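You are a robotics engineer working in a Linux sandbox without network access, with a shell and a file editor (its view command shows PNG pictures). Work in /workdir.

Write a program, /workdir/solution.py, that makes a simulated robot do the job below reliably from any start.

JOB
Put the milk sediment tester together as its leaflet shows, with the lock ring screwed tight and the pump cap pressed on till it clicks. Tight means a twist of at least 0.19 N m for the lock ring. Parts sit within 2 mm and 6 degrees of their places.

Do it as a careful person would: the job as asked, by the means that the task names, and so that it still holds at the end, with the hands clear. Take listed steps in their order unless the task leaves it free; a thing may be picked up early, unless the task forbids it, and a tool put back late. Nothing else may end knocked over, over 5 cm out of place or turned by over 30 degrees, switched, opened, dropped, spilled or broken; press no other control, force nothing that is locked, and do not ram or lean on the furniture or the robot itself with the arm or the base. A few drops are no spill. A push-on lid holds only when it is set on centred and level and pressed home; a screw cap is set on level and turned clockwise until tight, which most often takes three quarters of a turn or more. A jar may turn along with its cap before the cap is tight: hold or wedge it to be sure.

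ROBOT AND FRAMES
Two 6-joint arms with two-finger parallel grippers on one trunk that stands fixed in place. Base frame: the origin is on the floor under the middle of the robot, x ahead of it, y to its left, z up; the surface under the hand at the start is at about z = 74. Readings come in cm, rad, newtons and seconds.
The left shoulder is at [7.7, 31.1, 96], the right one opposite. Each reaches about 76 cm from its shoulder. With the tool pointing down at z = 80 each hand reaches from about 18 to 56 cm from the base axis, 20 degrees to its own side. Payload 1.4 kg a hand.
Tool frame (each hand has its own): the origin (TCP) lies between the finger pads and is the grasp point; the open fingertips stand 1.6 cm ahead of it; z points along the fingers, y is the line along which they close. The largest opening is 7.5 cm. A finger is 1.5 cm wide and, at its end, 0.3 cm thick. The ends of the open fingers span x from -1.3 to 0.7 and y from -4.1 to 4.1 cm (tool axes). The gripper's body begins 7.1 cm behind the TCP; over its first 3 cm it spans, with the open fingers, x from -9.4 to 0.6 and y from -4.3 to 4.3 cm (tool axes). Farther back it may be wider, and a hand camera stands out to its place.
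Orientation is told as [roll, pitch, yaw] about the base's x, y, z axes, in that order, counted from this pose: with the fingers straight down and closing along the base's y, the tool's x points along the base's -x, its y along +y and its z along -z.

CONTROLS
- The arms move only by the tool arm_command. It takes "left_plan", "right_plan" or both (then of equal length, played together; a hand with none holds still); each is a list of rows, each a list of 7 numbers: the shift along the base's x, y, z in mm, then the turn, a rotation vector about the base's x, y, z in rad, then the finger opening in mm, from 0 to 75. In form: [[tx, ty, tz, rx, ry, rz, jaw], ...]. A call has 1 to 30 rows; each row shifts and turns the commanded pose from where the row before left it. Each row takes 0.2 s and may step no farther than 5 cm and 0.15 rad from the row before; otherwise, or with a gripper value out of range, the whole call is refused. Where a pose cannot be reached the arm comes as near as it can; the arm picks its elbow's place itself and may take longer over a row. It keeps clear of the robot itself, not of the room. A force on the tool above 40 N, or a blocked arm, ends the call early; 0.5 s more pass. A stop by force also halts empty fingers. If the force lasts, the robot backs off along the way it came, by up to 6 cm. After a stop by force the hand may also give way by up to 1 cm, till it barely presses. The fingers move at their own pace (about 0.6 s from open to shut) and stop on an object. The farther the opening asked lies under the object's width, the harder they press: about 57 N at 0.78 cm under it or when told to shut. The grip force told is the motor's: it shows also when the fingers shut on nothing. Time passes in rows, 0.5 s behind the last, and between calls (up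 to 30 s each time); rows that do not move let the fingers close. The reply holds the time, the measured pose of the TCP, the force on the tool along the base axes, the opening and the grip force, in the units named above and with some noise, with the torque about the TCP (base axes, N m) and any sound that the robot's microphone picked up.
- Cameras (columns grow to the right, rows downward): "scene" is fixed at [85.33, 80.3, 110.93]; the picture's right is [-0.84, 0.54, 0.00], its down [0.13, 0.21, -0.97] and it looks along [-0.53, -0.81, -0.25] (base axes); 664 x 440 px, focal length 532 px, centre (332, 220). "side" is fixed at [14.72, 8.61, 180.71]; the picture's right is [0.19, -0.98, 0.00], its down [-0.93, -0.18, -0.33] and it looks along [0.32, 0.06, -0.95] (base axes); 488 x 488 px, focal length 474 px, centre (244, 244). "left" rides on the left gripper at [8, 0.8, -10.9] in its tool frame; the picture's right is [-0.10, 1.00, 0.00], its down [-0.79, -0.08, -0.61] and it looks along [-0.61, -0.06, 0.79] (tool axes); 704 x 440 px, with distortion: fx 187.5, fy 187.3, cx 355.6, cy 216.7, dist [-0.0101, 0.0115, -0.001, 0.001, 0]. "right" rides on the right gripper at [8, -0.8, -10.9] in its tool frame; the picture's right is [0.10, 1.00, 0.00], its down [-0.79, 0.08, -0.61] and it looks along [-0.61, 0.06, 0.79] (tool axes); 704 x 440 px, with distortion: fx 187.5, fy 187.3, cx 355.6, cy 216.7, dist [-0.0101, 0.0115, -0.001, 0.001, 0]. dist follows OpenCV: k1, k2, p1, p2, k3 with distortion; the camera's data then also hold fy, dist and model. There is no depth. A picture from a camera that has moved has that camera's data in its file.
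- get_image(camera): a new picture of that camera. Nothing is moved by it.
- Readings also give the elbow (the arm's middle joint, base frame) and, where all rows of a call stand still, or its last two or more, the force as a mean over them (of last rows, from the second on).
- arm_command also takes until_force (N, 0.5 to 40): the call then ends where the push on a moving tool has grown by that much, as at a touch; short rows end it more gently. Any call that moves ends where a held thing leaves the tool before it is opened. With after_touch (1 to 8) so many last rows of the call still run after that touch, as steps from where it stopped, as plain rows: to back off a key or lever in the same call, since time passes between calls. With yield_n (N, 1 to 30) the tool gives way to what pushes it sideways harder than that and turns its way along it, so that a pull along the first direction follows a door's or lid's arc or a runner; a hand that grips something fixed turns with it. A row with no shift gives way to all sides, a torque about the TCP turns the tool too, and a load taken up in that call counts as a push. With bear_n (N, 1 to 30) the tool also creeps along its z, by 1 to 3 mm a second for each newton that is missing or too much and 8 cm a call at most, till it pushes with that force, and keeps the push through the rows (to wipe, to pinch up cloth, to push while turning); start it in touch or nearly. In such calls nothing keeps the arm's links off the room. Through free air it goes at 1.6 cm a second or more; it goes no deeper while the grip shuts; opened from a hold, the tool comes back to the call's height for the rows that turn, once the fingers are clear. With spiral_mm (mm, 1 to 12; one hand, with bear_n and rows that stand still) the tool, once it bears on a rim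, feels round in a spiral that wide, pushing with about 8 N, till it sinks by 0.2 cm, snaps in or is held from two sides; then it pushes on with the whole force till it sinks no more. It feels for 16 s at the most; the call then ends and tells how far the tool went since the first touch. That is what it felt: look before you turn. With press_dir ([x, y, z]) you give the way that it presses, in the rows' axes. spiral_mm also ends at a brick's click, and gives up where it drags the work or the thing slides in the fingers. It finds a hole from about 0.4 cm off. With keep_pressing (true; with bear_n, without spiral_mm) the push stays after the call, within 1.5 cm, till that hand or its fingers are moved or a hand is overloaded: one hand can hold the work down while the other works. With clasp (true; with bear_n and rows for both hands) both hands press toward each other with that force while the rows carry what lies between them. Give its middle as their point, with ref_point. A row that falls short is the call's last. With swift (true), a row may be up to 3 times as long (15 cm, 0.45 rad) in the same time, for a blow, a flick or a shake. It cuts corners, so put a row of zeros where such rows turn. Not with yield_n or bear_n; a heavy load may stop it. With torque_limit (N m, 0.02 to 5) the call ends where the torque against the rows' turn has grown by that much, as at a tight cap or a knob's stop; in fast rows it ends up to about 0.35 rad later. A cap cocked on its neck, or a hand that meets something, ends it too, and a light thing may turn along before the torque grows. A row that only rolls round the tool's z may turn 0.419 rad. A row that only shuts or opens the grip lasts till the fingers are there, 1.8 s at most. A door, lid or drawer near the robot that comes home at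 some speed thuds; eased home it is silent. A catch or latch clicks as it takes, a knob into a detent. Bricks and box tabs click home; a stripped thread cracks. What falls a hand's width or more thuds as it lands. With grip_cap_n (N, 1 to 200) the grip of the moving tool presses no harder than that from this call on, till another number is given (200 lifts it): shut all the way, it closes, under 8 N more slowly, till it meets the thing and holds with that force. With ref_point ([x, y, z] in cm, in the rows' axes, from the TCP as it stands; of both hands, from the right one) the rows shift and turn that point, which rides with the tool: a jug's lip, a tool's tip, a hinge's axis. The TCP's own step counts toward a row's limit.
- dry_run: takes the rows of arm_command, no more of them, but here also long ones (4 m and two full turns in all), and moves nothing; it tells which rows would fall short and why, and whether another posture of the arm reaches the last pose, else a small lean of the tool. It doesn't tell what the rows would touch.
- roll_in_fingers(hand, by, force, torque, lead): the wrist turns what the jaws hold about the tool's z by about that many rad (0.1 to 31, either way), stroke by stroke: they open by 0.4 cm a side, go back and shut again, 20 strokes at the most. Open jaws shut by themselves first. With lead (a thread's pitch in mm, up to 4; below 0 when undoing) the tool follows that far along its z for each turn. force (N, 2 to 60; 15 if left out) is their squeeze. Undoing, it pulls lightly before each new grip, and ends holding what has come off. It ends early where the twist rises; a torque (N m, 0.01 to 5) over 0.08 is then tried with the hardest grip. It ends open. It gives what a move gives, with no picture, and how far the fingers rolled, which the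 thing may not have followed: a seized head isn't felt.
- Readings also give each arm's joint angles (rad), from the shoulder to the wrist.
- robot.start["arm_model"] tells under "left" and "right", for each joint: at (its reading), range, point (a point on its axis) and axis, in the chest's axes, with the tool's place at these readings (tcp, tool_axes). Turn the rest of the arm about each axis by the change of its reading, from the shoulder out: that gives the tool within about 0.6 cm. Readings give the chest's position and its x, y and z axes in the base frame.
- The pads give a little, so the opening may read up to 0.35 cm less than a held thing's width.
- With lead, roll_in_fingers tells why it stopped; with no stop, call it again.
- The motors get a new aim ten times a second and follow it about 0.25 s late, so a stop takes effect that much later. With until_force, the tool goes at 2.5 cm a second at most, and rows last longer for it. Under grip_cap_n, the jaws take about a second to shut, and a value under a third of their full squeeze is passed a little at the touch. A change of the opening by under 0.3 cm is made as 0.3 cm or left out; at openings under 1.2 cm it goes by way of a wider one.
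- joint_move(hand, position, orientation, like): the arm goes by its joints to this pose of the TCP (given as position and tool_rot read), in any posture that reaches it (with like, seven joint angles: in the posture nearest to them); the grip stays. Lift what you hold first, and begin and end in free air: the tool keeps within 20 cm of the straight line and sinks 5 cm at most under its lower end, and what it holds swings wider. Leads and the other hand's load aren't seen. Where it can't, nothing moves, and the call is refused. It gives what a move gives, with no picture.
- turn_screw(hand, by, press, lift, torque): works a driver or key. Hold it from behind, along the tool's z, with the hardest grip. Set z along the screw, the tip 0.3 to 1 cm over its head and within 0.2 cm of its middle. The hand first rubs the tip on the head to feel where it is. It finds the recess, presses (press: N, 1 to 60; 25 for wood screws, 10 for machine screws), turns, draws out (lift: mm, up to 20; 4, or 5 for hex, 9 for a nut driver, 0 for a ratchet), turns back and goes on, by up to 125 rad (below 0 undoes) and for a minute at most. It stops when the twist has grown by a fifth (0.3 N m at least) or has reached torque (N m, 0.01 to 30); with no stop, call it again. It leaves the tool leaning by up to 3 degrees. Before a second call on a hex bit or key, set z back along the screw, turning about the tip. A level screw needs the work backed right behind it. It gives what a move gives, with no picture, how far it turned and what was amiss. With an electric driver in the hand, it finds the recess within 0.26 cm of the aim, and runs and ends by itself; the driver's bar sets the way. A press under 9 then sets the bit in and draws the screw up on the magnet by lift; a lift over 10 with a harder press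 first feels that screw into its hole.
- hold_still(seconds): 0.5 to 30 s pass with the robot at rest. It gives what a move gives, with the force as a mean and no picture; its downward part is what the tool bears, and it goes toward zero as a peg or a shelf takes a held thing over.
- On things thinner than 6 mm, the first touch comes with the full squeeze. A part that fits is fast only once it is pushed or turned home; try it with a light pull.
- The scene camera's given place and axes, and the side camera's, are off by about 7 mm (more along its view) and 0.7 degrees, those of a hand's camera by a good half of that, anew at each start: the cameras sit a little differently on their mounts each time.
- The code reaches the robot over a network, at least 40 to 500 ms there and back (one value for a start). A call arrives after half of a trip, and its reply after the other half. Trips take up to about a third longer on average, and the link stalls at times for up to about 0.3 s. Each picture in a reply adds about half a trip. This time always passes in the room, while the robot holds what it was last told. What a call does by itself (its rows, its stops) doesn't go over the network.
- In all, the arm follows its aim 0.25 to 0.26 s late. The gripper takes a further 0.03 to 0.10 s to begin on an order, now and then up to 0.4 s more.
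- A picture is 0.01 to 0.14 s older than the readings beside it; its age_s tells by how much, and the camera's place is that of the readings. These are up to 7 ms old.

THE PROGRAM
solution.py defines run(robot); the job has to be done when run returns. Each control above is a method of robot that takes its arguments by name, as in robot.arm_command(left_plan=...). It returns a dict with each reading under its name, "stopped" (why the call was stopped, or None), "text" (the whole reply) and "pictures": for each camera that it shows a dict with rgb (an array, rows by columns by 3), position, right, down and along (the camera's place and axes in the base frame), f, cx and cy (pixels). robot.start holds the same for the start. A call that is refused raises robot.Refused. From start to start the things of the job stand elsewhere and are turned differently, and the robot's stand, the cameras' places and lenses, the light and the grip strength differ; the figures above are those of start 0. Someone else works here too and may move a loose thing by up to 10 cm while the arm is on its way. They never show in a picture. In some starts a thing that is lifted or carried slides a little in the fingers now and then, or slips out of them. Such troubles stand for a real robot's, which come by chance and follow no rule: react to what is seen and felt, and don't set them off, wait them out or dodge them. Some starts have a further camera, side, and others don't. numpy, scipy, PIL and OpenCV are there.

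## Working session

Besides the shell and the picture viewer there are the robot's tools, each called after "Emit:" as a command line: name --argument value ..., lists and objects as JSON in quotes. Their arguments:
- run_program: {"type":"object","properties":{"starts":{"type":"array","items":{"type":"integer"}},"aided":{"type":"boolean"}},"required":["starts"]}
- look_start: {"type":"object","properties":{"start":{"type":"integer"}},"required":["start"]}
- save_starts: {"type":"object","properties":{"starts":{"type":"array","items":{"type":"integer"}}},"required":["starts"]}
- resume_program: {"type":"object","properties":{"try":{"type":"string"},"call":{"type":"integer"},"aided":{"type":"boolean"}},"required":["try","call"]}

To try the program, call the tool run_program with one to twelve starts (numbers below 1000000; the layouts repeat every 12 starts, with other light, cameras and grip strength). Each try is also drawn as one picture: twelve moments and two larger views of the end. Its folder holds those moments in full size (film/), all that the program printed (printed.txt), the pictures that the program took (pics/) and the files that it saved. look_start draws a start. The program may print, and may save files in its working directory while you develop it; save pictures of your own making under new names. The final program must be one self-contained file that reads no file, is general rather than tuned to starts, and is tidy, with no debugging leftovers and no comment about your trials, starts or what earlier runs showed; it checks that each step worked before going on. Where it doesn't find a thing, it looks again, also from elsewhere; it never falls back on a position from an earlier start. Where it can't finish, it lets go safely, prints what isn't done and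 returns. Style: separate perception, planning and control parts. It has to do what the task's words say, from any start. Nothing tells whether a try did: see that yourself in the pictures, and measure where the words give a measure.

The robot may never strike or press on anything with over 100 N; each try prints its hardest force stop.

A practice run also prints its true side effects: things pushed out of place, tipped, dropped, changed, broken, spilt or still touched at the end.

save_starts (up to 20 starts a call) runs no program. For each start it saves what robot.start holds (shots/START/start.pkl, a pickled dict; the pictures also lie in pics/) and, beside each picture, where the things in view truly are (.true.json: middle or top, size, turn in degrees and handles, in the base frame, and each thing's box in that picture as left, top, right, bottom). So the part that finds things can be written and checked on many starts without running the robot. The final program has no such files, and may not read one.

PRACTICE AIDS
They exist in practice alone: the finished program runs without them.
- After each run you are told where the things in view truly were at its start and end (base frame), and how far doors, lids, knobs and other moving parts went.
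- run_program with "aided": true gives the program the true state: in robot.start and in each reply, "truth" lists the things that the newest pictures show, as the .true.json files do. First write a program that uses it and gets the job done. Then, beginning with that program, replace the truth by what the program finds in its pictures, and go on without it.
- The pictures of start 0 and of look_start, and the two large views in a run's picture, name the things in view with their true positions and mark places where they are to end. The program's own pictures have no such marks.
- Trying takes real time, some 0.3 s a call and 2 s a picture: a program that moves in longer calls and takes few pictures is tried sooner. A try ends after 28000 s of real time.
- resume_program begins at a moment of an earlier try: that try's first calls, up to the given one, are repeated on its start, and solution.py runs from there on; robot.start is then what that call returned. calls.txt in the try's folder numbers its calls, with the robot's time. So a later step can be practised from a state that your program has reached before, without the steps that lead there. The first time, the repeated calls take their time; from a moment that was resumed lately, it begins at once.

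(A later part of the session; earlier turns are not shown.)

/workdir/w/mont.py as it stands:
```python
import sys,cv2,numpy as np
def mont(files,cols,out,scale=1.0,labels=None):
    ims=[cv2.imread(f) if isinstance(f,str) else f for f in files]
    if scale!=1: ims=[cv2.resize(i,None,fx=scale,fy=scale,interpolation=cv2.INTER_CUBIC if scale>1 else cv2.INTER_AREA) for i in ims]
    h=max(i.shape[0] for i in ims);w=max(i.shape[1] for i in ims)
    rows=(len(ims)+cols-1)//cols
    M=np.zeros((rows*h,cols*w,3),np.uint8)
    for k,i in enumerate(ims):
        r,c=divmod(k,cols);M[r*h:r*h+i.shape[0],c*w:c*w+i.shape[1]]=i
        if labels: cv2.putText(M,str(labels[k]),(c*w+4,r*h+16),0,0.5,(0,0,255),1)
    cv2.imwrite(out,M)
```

View /workdir/w/side.png

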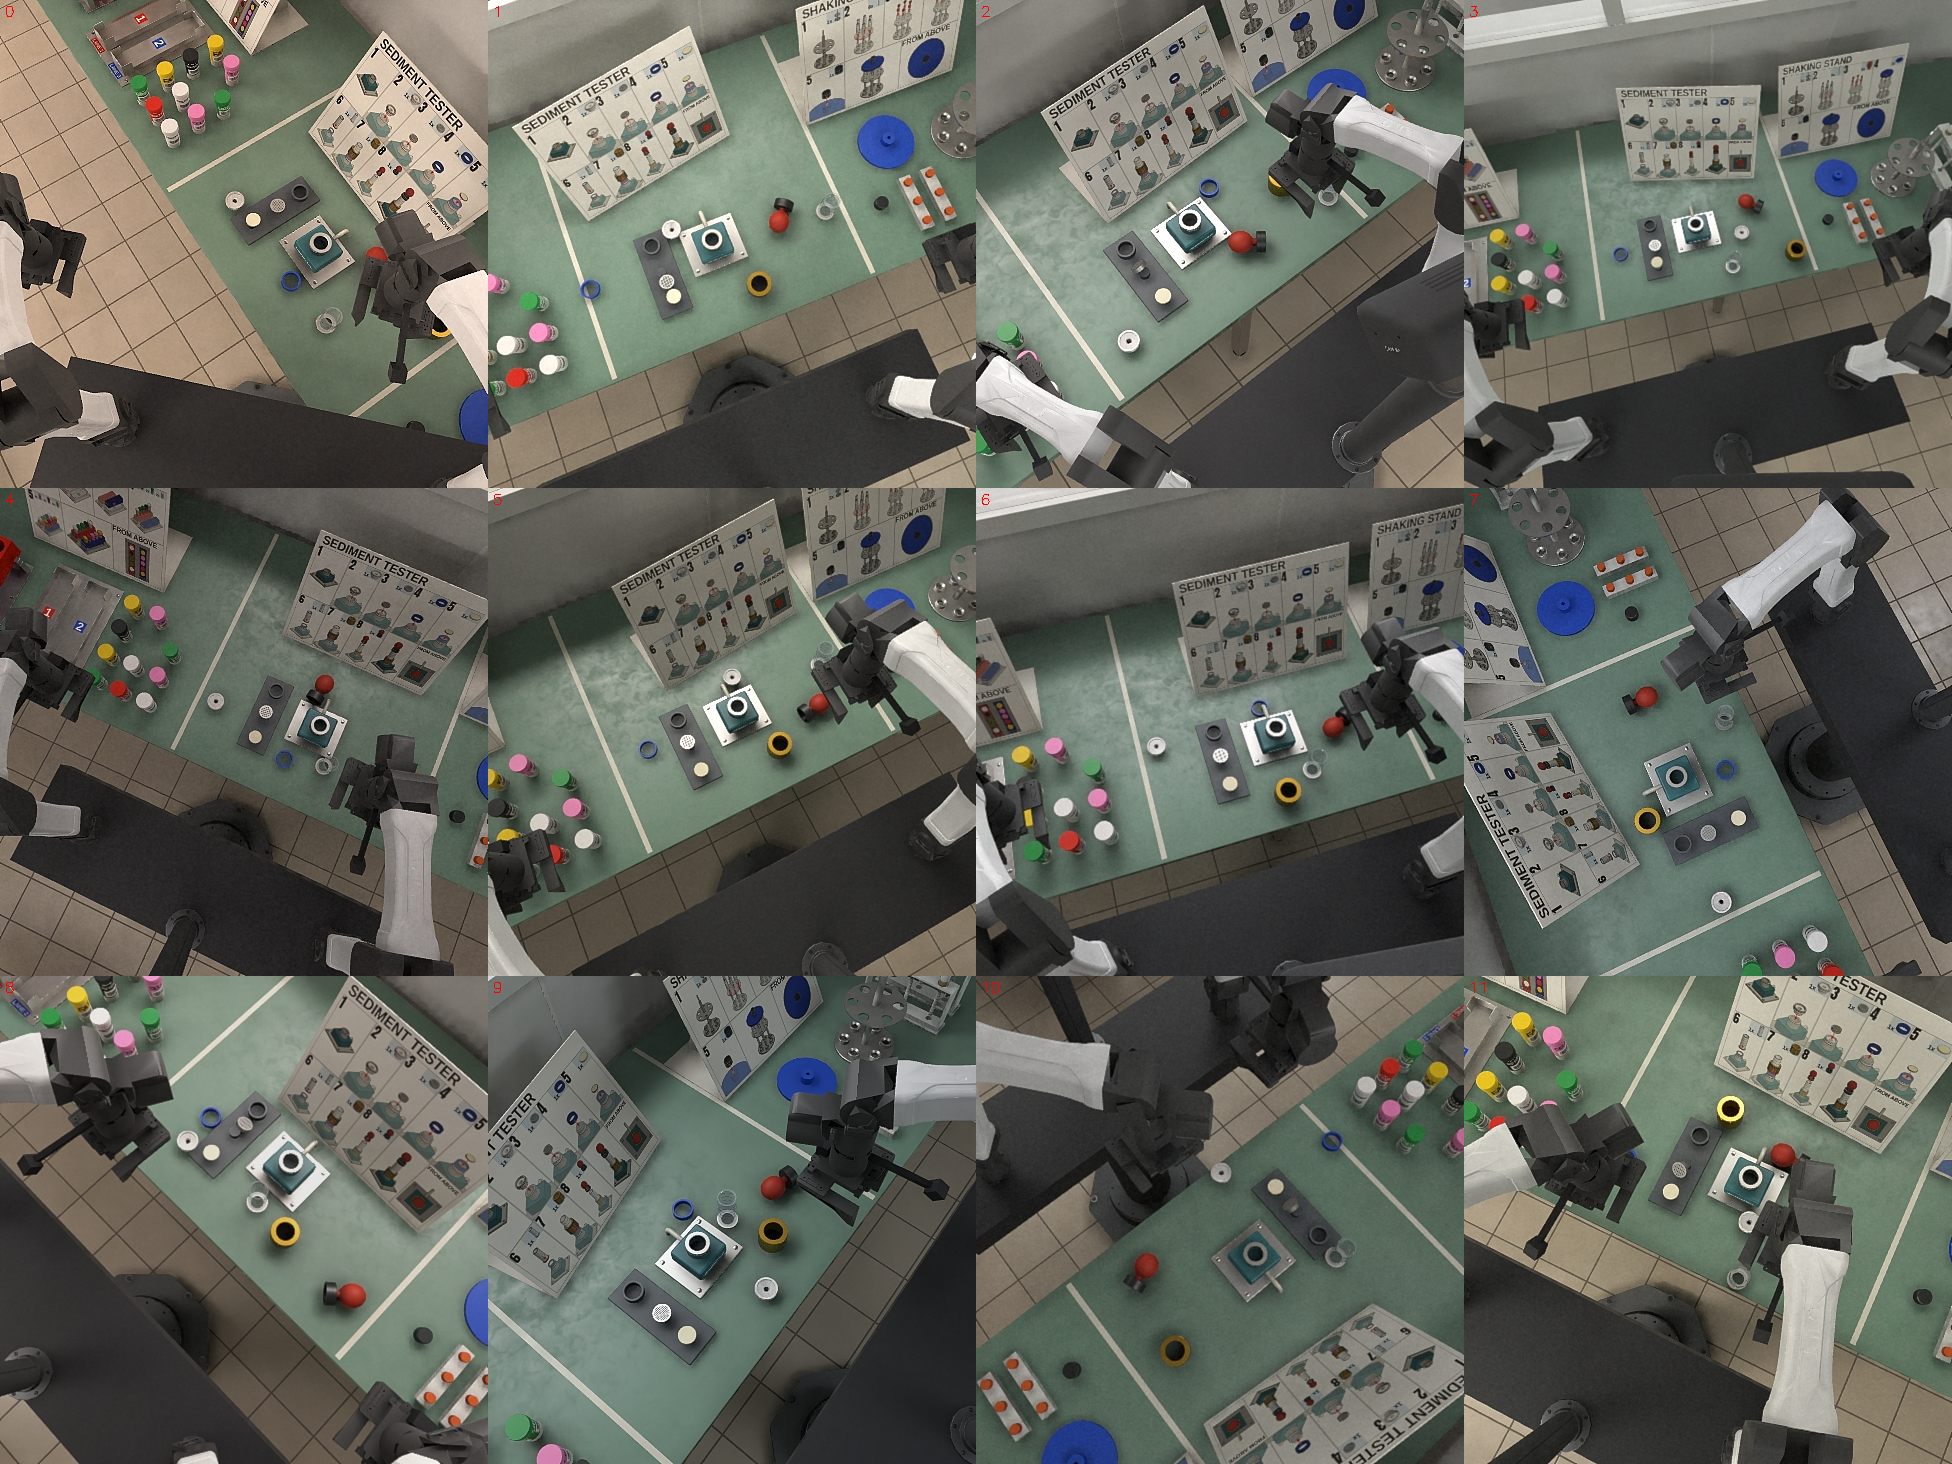

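View /workdir/w/scene.png

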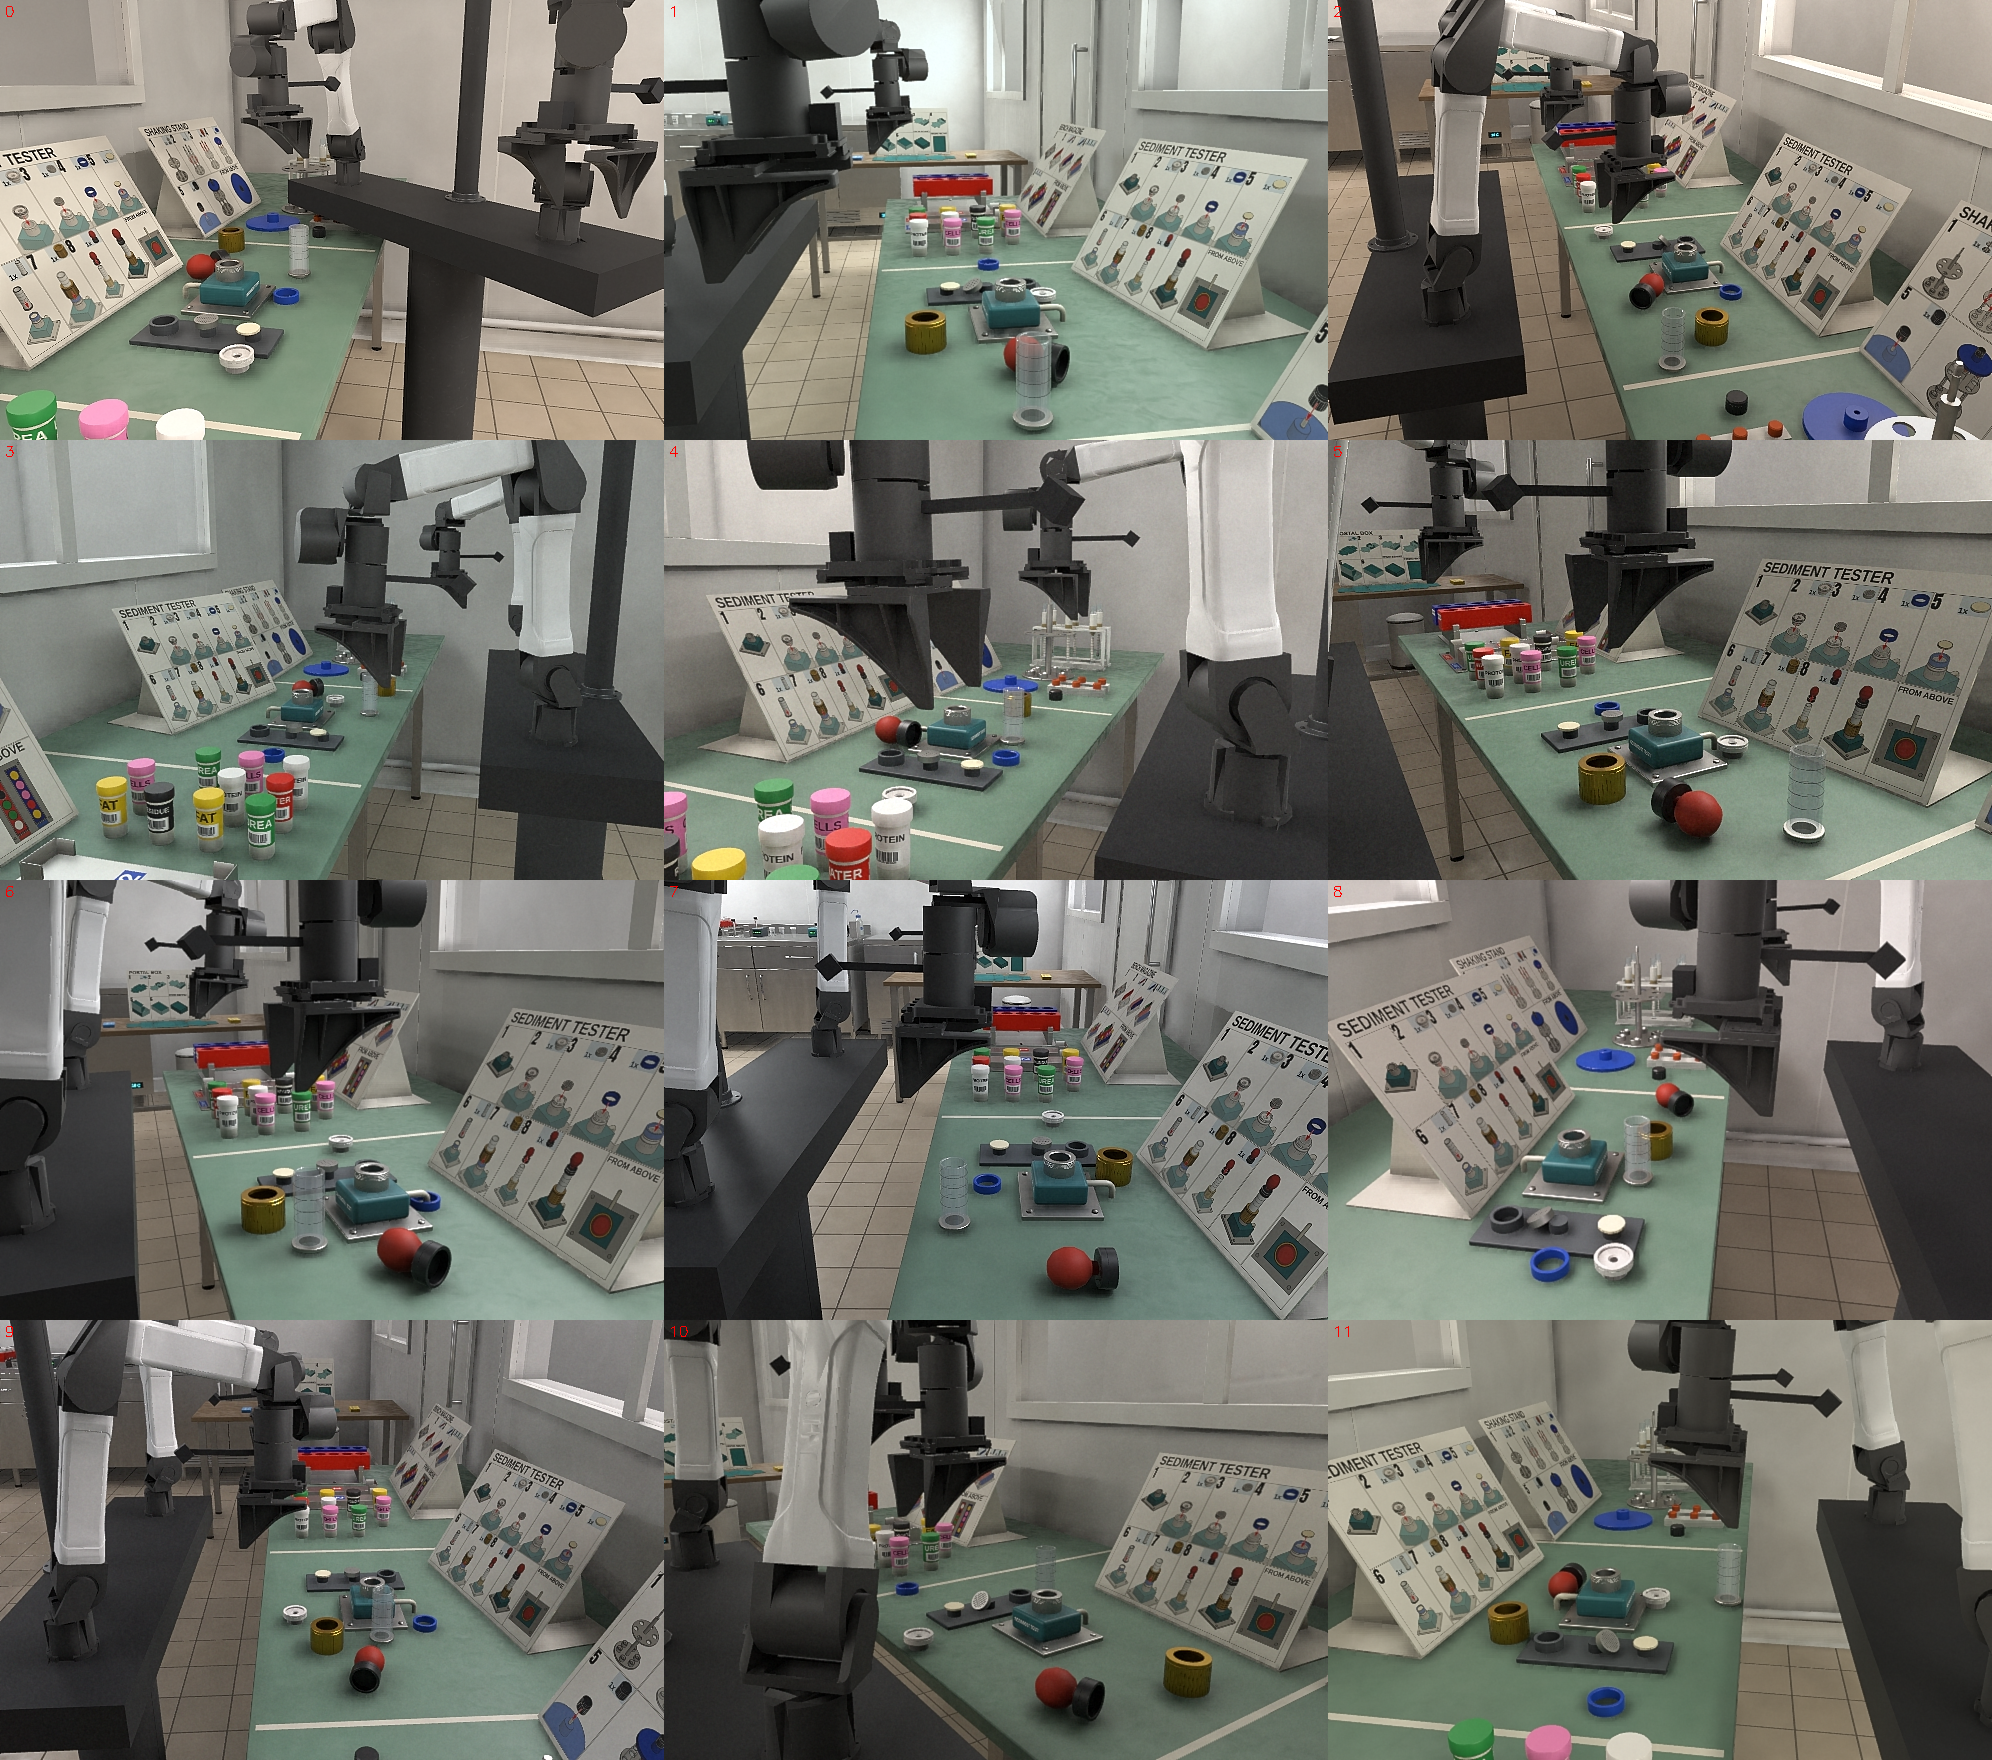

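Emit:
look_start --start 5

```text
time: 0.0
left_position: [29.59, 40.31, 97.9]
left_tool_rot: [0.011, 0.007, 0.002]
left_wrist_force: [-0.2, 0.1, 0.8]
left_ft_torque: [-0.01, -0.01, -0.03]
left_opening: 7.5
left_finger_force: 0.0
left_joint angles: [-0.346, 0.101, 0.0, 1.723, 1.319, 1.583, -0.344]
left_elbow: [10.37, 31.62, 122.32]
right_position: [34.74, -27.11, 98.25]
right_tool_rot: [0.004, -0.002, 0.002]
right_wrist_force: [0.3, -1.0, 0.3]
right_ft_torque: [0.05, -0.04, -0.01]
right_opening: 7.5
right_finger_force: 0.1
right_joint angles: [0.086, 0.229, 0.0, 1.56, 1.351, 1.567, 0.084]
right_elbow: [13.91, -29.31, 121.71]
chest position: [-0.0, -0.02, 95.99]
chest axes: [[1.0, 0.0, 0.0], [0.0, 1.0, 0.0], [0.0, 0.0, 1.0]]
pictures: runs/002_start5/pics/000_scene.png, runs/002_start5/pics/000_right.png, runs/002_start5/pics/000_left.png, runs/002_start5/pics/000_side.png
```

```bash
cd /workdir; python3 -c "
import cv2
a=cv2.imread('shots/5/pics/000_scene.png')[100:380,360:664]
cv2.imwrite('w/a.png',cv2.resize(a,None,fx=4,fy=4,interpolation=cv2.INTER_CUBIC))
a=cv2.imread('shots/5/pics/000_scene.png')[240:420,200:520]
cv2.imwrite('w/b.png',cv2.resize(a,None,fx=4,fy=4,interpolation=cv2.INTER_CUBIC))
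"
```

```text
(no output)
```

View /workdir/w/a.png

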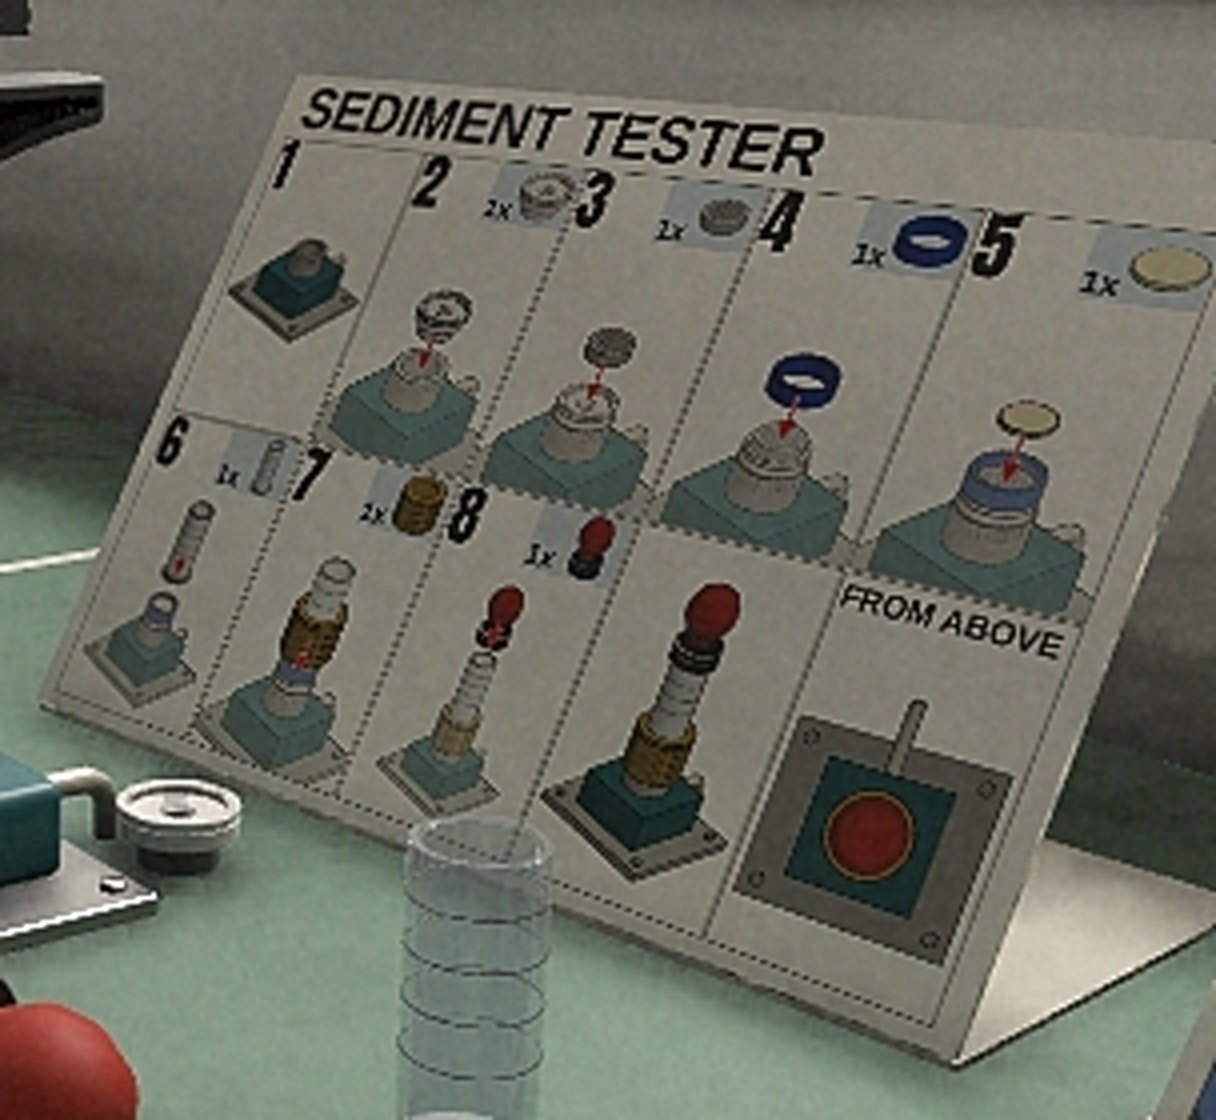

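View /workdir/w/b.png

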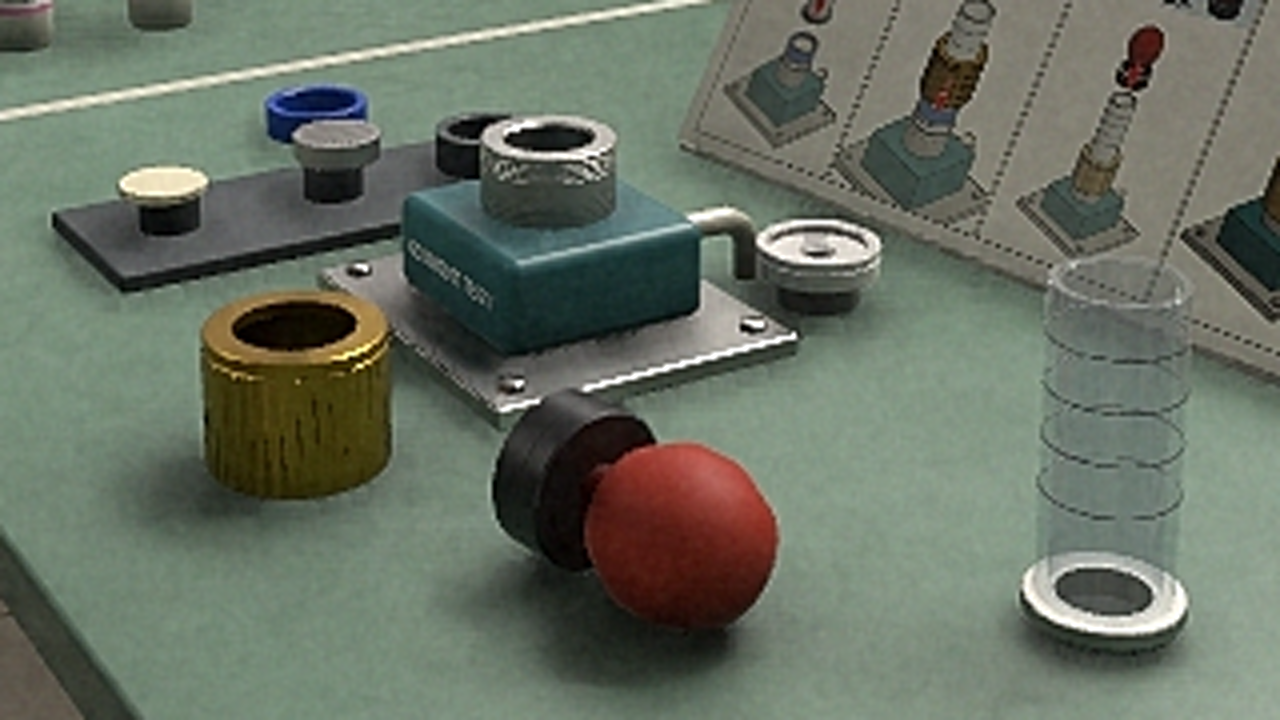

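View /workdir/runs/002_start5/pics/000_scene.png

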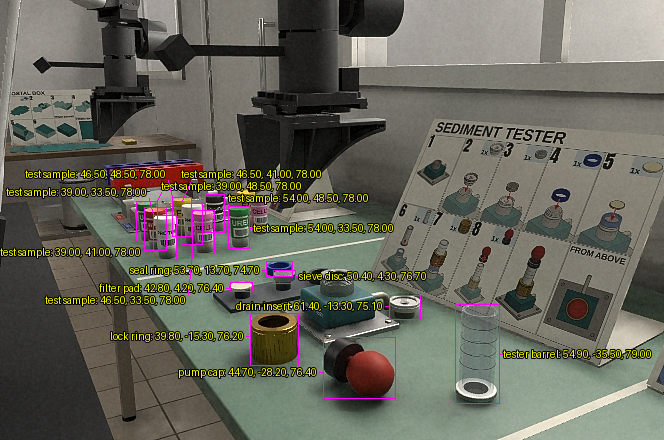

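```bash
cd /workdir; ls -R runs; python3 -c "
import sys; sys.path.insert(0,'w')
from mont import *
mont([f'shots/{i}/pics/000_right.png' for i in range(12)],3,'w/right.png',0.9,list(range(12)))
import json
N=['drain insert','sieve disc','seal ring','filter pad','tester barrel','lock ring','pump cap']
for i in range(12,20):
    T={}
    for c in ['scene','side','left','right']:
        for t in json.load(open(f'shots/{i}/pics/000_{c}.true.json'))['things']: T[t['name']]=t
    print('---',i)
    for n,t in T.items():
        if n in N: print('  ',n,t['centre'],t['yaw'],t['tilt'],t['foot_top_z'])
"
```

```text
runs:
002_start5

runs/002_start5:
pics

runs/002_start5/pics:
000_left.json
000_left.png
000_right.json
000_right.png
000_scene.json
000_scene.png
000_side.json
000_side.png
--- 12
   drain insert [59.2, 19.8, 75.1] -151.0 0 [74.0, 76.3]
   sieve disc [59.4, 9.6, 76.7] -125.0 0 [76.2, 77.2]
   seal ring [42.6, 3.3, 74.7] -149.0 0 [74.0, 75.4]
   filter pad [55.0, 14.6, 76.4] -140.0 0 [76.2, 76.6]
   tester barrel [34.6, -6.0, 79.0] -52.0 0 [74.0, 84.0]
   lock ring [38.8, -29.3, 76.2] -174.0 0 [74.0, 78.5]
   pump cap [50.0, -15.2, 76.4] -169.0 89 [73.9, 78.9]
--- 13
   drain insert [59.1, -1.9, 75.1] -38.0 0 [74.0, 76.3]
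   sieve disc [47.6, 3.7, 76.1] -89.0 31 [74.6, 77.5]
   seal ring [52.9, 21.5, 74.7] 105.0 0 [74.0, 75.4]
   filter pad [43.5, 3.3, 76.4] -90.0 0 [76.2, 76.6]
   tester barrel [49.5, -38.9, 79.0] -114.0 0 [74.0, 84.0]
   lock ring [38.6, -16.4, 76.2] 27.0 0 [74.0, 78.5]
   pump cap [51.9, -27.7, 76.4] -38.0 89 [73.9, 78.9]
--- 14
   drain insert [39.5, 20.2, 75.1] 50.0 0 [74.0, 76.3]
   sieve disc [51.7, 9.2, 76.4] -86.0 49 [74.5, 78.2]
   seal ring [58.5, -15.0, 74.7] 59.0 0 [74.0, 75.4]
   filter pad [43.0, 9.0, 76.4] -90.0 0 [76.2, 76.6]
   tester barrel [40.0, -34.9, 79.0] -14.0 0 [74.0, 84.0]
   lock ring [49.2, -28.5, 76.2] -124.0 0 [74.0, 78.5]
   pump cap [42.0, -12.7, 76.4] -128.0 89 [73.9, 78.9]
--- 15
   drain insert [52.8, -18.9, 75.1] -74.0 0 [74.0, 76.3]
   sieve disc [54.4, 8.6, 76.7] -86.0 0 [76.2, 77.2]
   seal ring [55.0, 19.7, 74.7] -30.0 0 [74.0, 75.4]
   filter pad [49.1, 9.1, 76.4] -86.0 0 [76.2, 76.6]
   tester barrel [42.9, -13.5, 79.0] -11.0 0 [74.0, 84.0]
   lock ring [42.9, -33.4, 76.2] 9.0 0 [74.0, 78.5]
   pump cap [62.0, -24.2, 76.4] -130.0 89 [73.9, 78.9]
--- 16
   drain insert [47.5, 17.7, 75.1] 166.0 0 [74.0, 76.3]
   sieve disc [50.2, 4.2, 76.7] -97.0 0 [76.2, 77.2]
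   seal ring [41.1, -5.5, 74.7] -24.0 0 [74.0, 75.4]
   filter pad [43.0, 4.0, 76.4] -90.0 0 [76.2, 76.6]
   tester barrel [43.6, -15.8, 79.0] 2.0 0 [74.0, 84.0]
   lock ring [49.7, -35.6, 76.2] -146.0 0 [74.0, 78.5]
   pump cap [62.6, -6.9, 76.4] 169.0 89 [73.9, 78.9]
--- 17
   drain insert [61.4, -13.3, 75.1] 22.0 0 [74.0, 76.3]
   sieve disc [50.4, 4.3, 76.7] -92.0 0 [76.2, 77.2]
   seal ring [53.7, 13.7, 74.7] 133.0 0 [74.0, 75.4]
   filter pad [42.8, 4.2, 76.4] -89.0 0 [76.2, 76.6]
   tester barrel [54.9, -35.5, 79.0] -140.0 0 [74.0, 84.0]
   lock ring [39.8, -15.3, 76.2] 7.0 0 [74.0, 78.5]
   pump cap [44.7, -28.2, 76.4] 99.0 89 [73.9, 78.9]
--- 18
   drain insert [52.3, 13.5, 75.1] -99.0 0 [74.0, 76.3]
   sieve disc [45.1, -0.7, 76.7] -91.0 0 [76.2, 77.2]
   seal ring [55.6, -14.2, 74.7] -24.0 0 [74.0, 75.4]
   filter pad [38.0, -1.0, 76.4] -90.0 0 [76.2, 76.6]
   tester barrel [36.3, -21.2, 79.0] -103.0 0 [74.0, 84.0]
   lock ring [32.2, -13.2, 76.2] 24.0 0 [74.0, 78.5]
   pump cap [45.3, -30.8, 76.4] -64.0 89 [73.9, 78.9]
--- 19
   drain insert [54.2, 19.1, 75.1] -3.0 0 [74.0, 76.3]
   sieve disc [50.7, 4.2, 76.7] -88.0 0 [76.2, 77.2]
   seal ring [40.9, -7.3, 74.7] -163.0 0 [74.0, 75.4]
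   filter pad [43.0, 4.0, 76.4] -90.0 0 [76.2, 76.6]
   tester barrel [36.4, -18.1, 79.0] 41.0 0 [74.0, 84.0]
   lock ring [62.0, -4.0, 76.2] 150.0 0 [74.0, 78.5]
   pump cap [52.3, -30.8, 76.4] 1.0 89 [73.9, 78.9]
```

View /workdir/w/right.png

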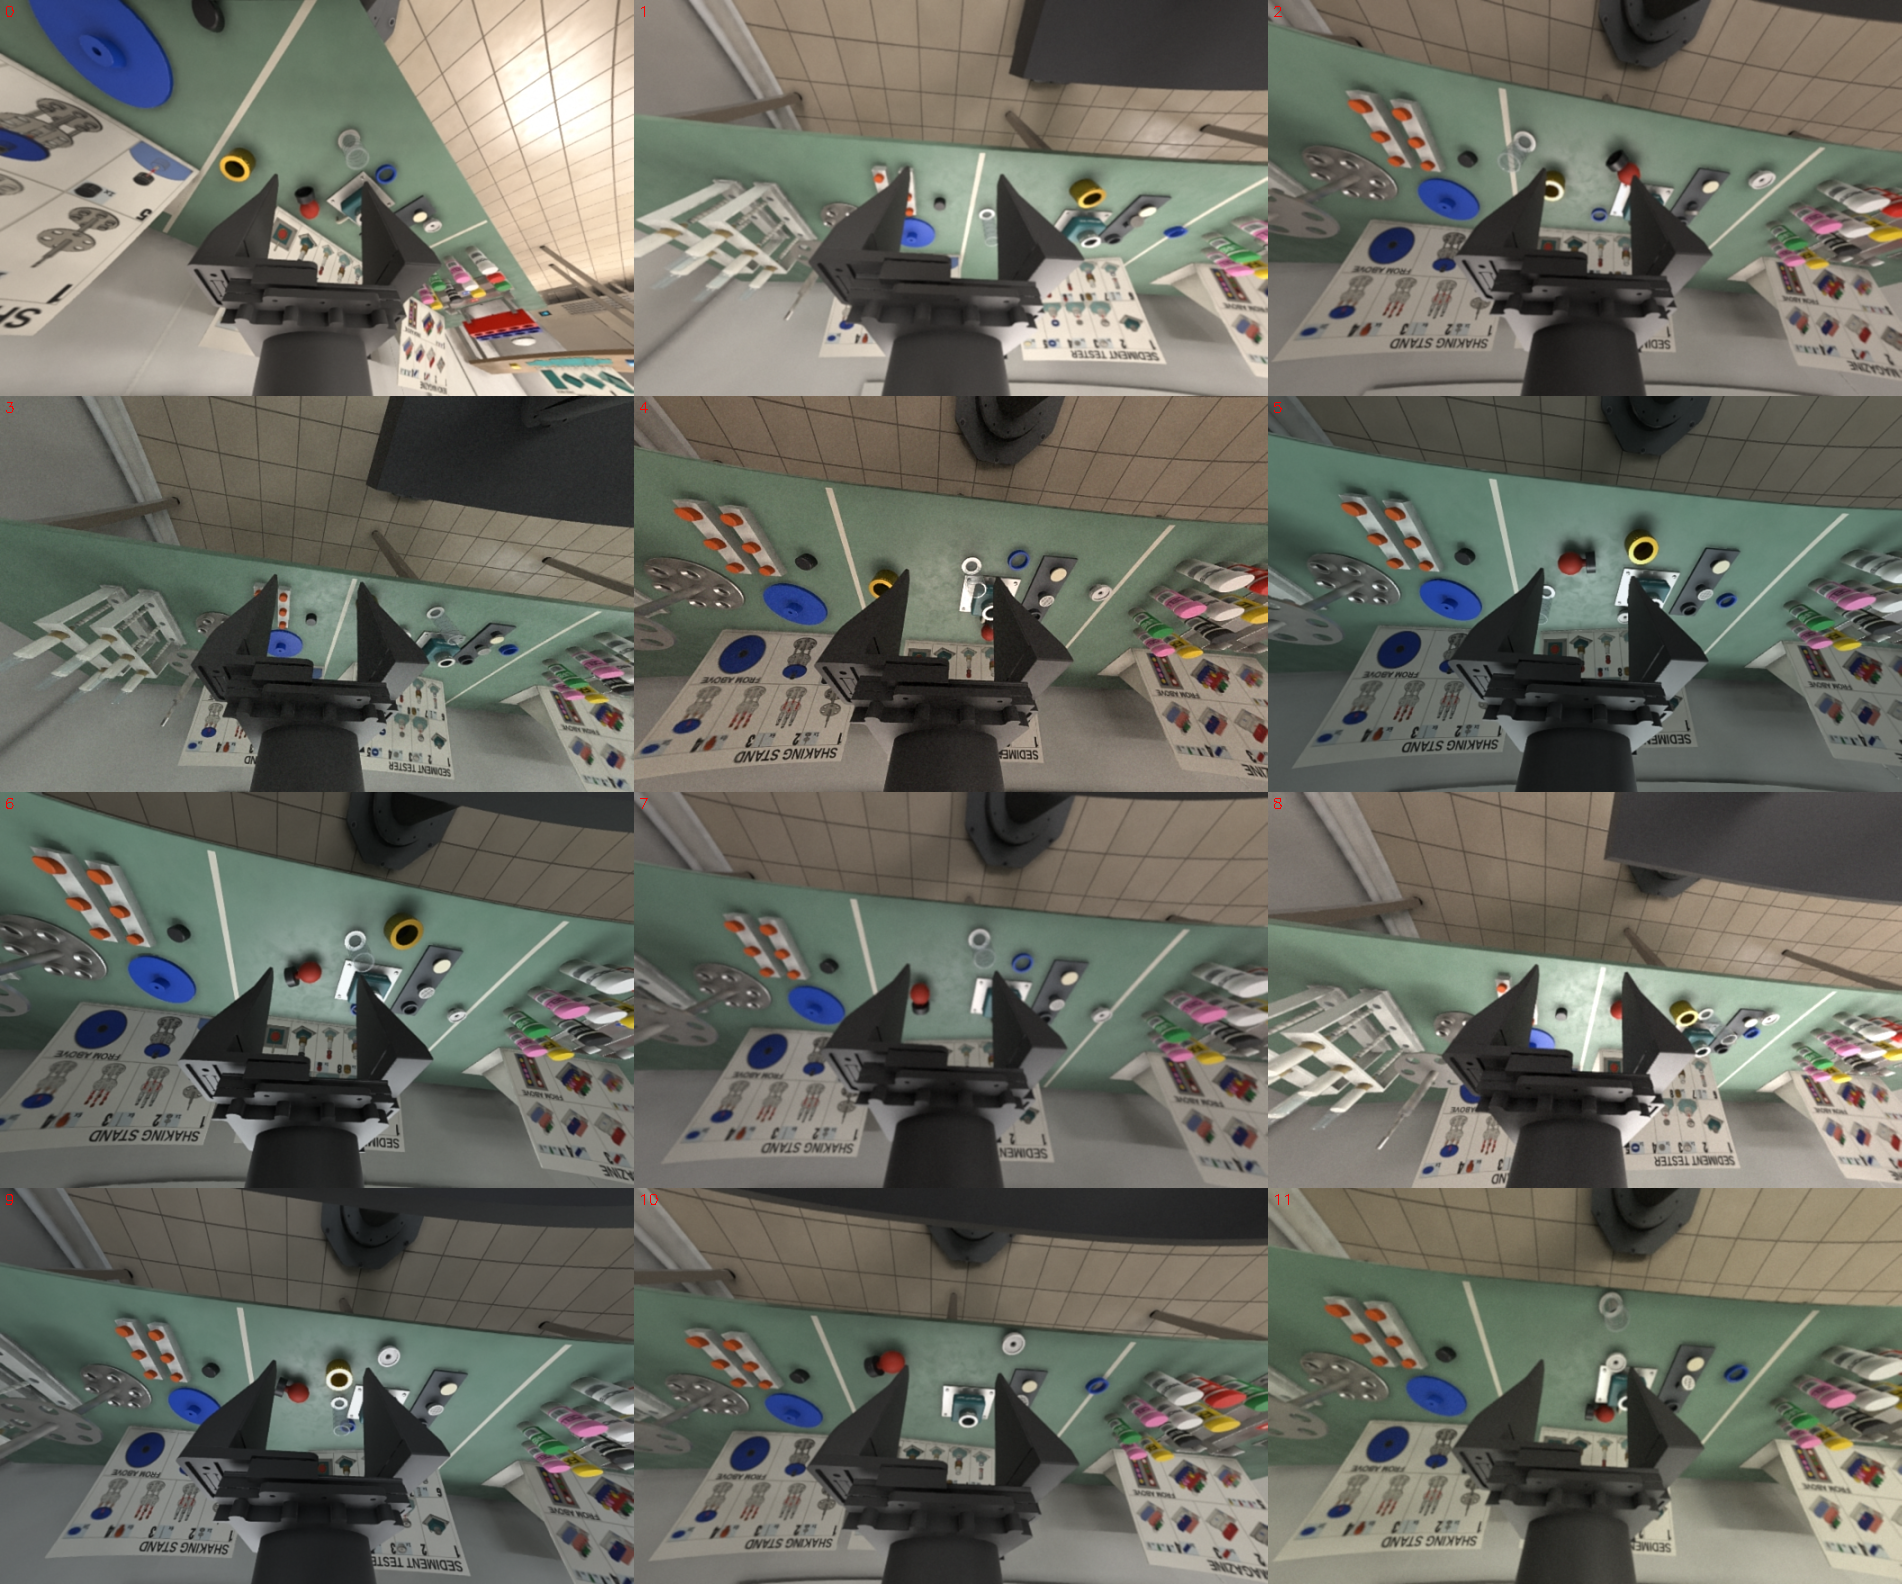

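```bash
cd /workdir; cat > solution.py <<'E'
import numpy as np, time, pickle, os
def run(robot):
    print(os.getcwd(), os.listdir('.'))
    print([m for m in dir(robot) if not m.startswith('_')])
    s=robot.start
    print(s.keys()); print(s.get('truth'))
    t=time.time()
    r=robot.arm_command(right_plan=[[20,20,-10,0,0,0,75]]*4)
    print(time.time()-t, r.keys(), list(r['pictures'])); print(r['text']); 
    t=time.time()
    r=robot.get_image(camera='right'); print(time.time()-t,r.keys()); print(r['text'])
    t=time.time()
    r=robot.hold_still(seconds=0.5); print(time.time()-t,r.keys()); print(r['text'])
    r=robot.dry_run(right_plan=[[200,100,-100,0,0,0,75]]); print(r)
    for i in range(8):
        t=time.time()
        r=robot.arm_command(right_plan=[[1,0,0,0,0,0,75]])
        print(round(time.time()-t,2),r['time'],r['right_position'],r['right_tool_rot'],r['right_wrist_force'],r['right_joint angles'])
    for i in range(8):
        r=robot.arm_command(right_plan=[[-1,0,0,0,0,0,75]])
        print(r['time'],r['right_position'],r['right_tool_rot'],r['right_wrist_force'],r['right_joint angles'])
    for i in range(8):
        r=robot.arm_command(right_plan=[[0,1,0,0,0,0,75]])
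        print(r['time'],r['right_position'],r['right_tool_rot'],r['right_wrist_force'],r['right_joint angles'])
    for i in range(8):
        r=robot.arm_command(right_plan=[[0,-1,0,0,0,0,75]])
        print(r['time'],r['right_position'],r['right_tool_rot'],r['right_wrist_force'],r['right_joint angles'])
    for i in range(8):
        r=robot.arm_command(right_plan=[[0,0,1,0,0,0,75]])
        print(r['time'],r['right_position'],r['right_tool_rot'],r['right_wrist_force'],r['right_joint angles'])
    for i in range(8):
        r=robot.arm_command(right_plan=[[0,0,-1,0,0,0,75]])
        print(r['time'],r['right_position'],r['right_tool_rot'],r['right_wrist_force'],r['right_joint angles'])
E
```

```text
(no output)
```

Emit:
run_program --starts '[5]' --aided true

```text
start 5: the program ran to its end; ended at 45 s after 52 calls; force stops 0; side effects: none; picture: runs/003_start5/film.png
truly, at the start (base frame, cm): drain insert middle [61.4, -13.3, 75.1], turned 22.0 degrees; sieve disc middle [50.4, 4.3, 76.7], turned -92.0 degrees; seal ring middle [53.7, 13.7, 74.7], turned 133.0 degrees; filter pad middle [42.8, 4.2, 76.4], turned -89.0 degrees; tester barrel middle [54.9, -35.5, 79.0], turned -140.0 degrees; lock ring middle [39.8, -15.3, 76.2], turned 7.0 degrees; pump cap middle [44.7, -28.2, 76.4], turned 99.0 degrees; test sample middle [39.0, 41.0, 78.0], turned -90.0 degrees; test sample middle [39.0, 33.5, 78.0], turned -90.0 degrees; test sample middle [39.0, 48.5, 78.0], turned -90.0 degrees; test sample middle [46.5, 41.0, 78.0], turned -90.0 degrees; test sample middle [46.5, 33.5, 78.0], turned -90.0 degrees; test sample middle [46.5, 48.5, 78.0], turned -90.0 degrees; test sample middle [54.0, 33.5, 78.0], turned -90.0 degrees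; test sample middle [54.0, 48.5, 78.0], turned -90.0 degrees; clamp knob middle [46.0, -52.5, 75.1], turned -90.0 degrees
truly, at the end (base frame, cm): drain insert middle [61.4, -13.3, 75.1], turned 22.0 degrees; sieve disc middle [50.4, 4.3, 76.7], turned -92.0 degrees; seal ring middle [53.7, 13.7, 74.7], turned 133.0 degrees; filter pad middle [42.8, 4.2, 76.4], turned -89.0 degrees; tester barrel middle [54.9, -35.5, 79.0], turned -140.0 degrees; lock ring middle [39.8, -15.3, 76.2], turned 7.0 degrees; pump cap middle [44.7, -28.2, 76.4], turned 99.0 degrees; test sample middle [39.0, 41.0, 78.0], turned -90.0 degrees; test sample middle [39.0, 33.5, 78.0], turned -90.0 degrees; test sample middle [39.0, 48.5, 78.0], turned -90.0 degrees; test sample middle [46.5, 41.0, 78.0], turned -90.0 degrees; test sample middle [46.5, 33.5, 78.0], turned -90.0 degrees; test sample middle [46.5, 48.5, 78.0], turned -90.0 degrees; test sample middle [54.0, 33.5, 78.0], turned -90.0 degrees; test sample middle [54.0, 48.5, 78.0], turned -90.0 degrees; leaflet middle [78.3, -16.3, 87.3], turned -82.0 degrees
72, 0.623, 0.0, 1.157, 1.36, 1.564, 0.271]
26.8 [42.73, -18.52, 94.19] [0.007, -0.002, 0.0] [0.8, -0.1, 0.9] [0.271, 0.623, 0.0, 1.157, 1.358, 1.564, 0.271]
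27.7 [42.71, -18.6, 94.18] [0.007, 0.0, 0.0] [1.8, 0.9, 0.5] [0.269, 0.623, 0.0, 1.159, 1.358, 1.564, 0.269]
28.5 [42.71, -18.64, 94.18] [0.007, 0.0, 0.0] [0.3, 0.4, -0.5] [0.267, 0.623, 0.0, 1.159, 1.358, 1.564, 0.269]
29.4 [42.74, -18.81, 94.09] [0.005, 0.002, 0.0] [2.5, 1.4, 0.2] [0.264, 0.623, 0.0, 1.161, 1.358, 1.566, 0.264]
30.3 [42.7, -18.86, 94.06] [0.005, 0.002, 0.0] [2.3, 1.0, 0.5] [0.262, 0.621, 0.0, 1.164, 1.356, 1.566, 0.262]
31.3 [42.71, -18.98, 94.09] [0.005, 0.004, 0.0] [1.1, 1.0, 0.6] [0.26, 0.621, 0.0, 1.164, 1.358, 1.566, 0.26]
32.1 [42.7, -18.97, 94.1] [0.005, 0.004, 0.0] [0.7, 0.0, -0.7] [0.26, 0.621, 0.0, 1.164, 1.358, 1.566, 0.26]
33.0 [42.67, -18.98, 94.11] [0.005, 0.005, 0.0] [-0.9, -0.1, -0.5] [0.26, 0.621, 0.0, 1.164, 1.36, 1.566, 0.26]
33.9 [42.64, -18.96, 94.16] [0.005, 0.005, 0.0] [-0.4, 0.6, -0.7] [0.26, 0.621, 0.0, 1.161, 1.363, 1.566, 0.26]
34.8 [42.67, -19.02, 94.27] [0.005, 0.005, 0.0] [-4.9, -2.0, -3.1] [0.258, 0.621, 0.0, 1.155, 1.368, 1.566, 0.258]
35.6 [42.6, -19.02, 94.35] [0.003, 0.007, 0.0] [-0.6, 0.3, -1.5] [0.26, 0.621, 0.0, 1.155, 1.37, 1.566, 0.258]
36.5 [42.71, -19.01, 94.6] [0.005, 0.002, 0.0] [-1.6, 0.3, -0.5] [0.26, 0.621, 0.0, 1.143, 1.377, 1.566, 0.258]
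37.4 [42.7, -19.03, 94.67] [0.005, 0.004, 0.0] [-0.7, 0.1, -0.5] [0.258, 0.621, 0.0, 1.141, 1.381, 1.566, 0.258]
38.3 [42.62, -18.92, 94.69] [0.005, 0.005, 0.002] [-5.6, -1.4, -2.5] [0.262, 0.621, 0.0, 1.14, 1.384, 1.566, 0.26]
39.1 [42.69, -18.99, 94.76] [0.005, 0.002, 0.0] [-0.3, 0.2, -0.5] [0.26, 0.621, 0.0, 1.136, 1.384, 1.566, 0.258]
40.0 [42.71, -18.99, 94.75] [0.005, 0.002, 0.0] [0.2, 0.4, 0.1] [0.258, 0.621, 0.0, 1.136, 1.382, 1.566, 0.258]
40.9 [42.73, -19.0, 94.69] [0.005, 0.002, 0.0] [0.8, 0.3, 1.3] [0.258, 0.621, 0.0, 1.138, 1.381, 1.566, 0.258]
41.8 [42.74, -19.02, 94.58] [0.005, 0.002, 0.0] [1.2, 0.1, 0.6] [0.258, 0.621, 0.0, 1.143, 1.377, 1.566, 0.258]
42.7 [42.69, -19.03, 94.41] [0.005, 0.003, 0.0] [1.5, 0.9, 1.5] [0.258, 0.621, 0.0, 1.15, 1.372, 1.566, 0.258]
43.5 [42.67, -19.04, 94.3] [0.005, 0.003, 0.0] [2.6, 1.3, 1.2] [0.258, 0.621, 0.0, 1.155, 1.367, 1.566, 0.258]
44.4 [42.66, -19.04, 94.21] [0.005, 0.005, 0.0] [1.6, 0.9, 0.8] [0.258, 0.621, 0.0, 1.161, 1.363, 1.566, 0.258]
45.3 [42.66, -19.0, 94.11] [0.005, 0.004, 0.0] [1.7, 0.5, 1.2] [0.26, 0.621, 0.0, 1.164, 1.36, 1.566, 0.258]
```

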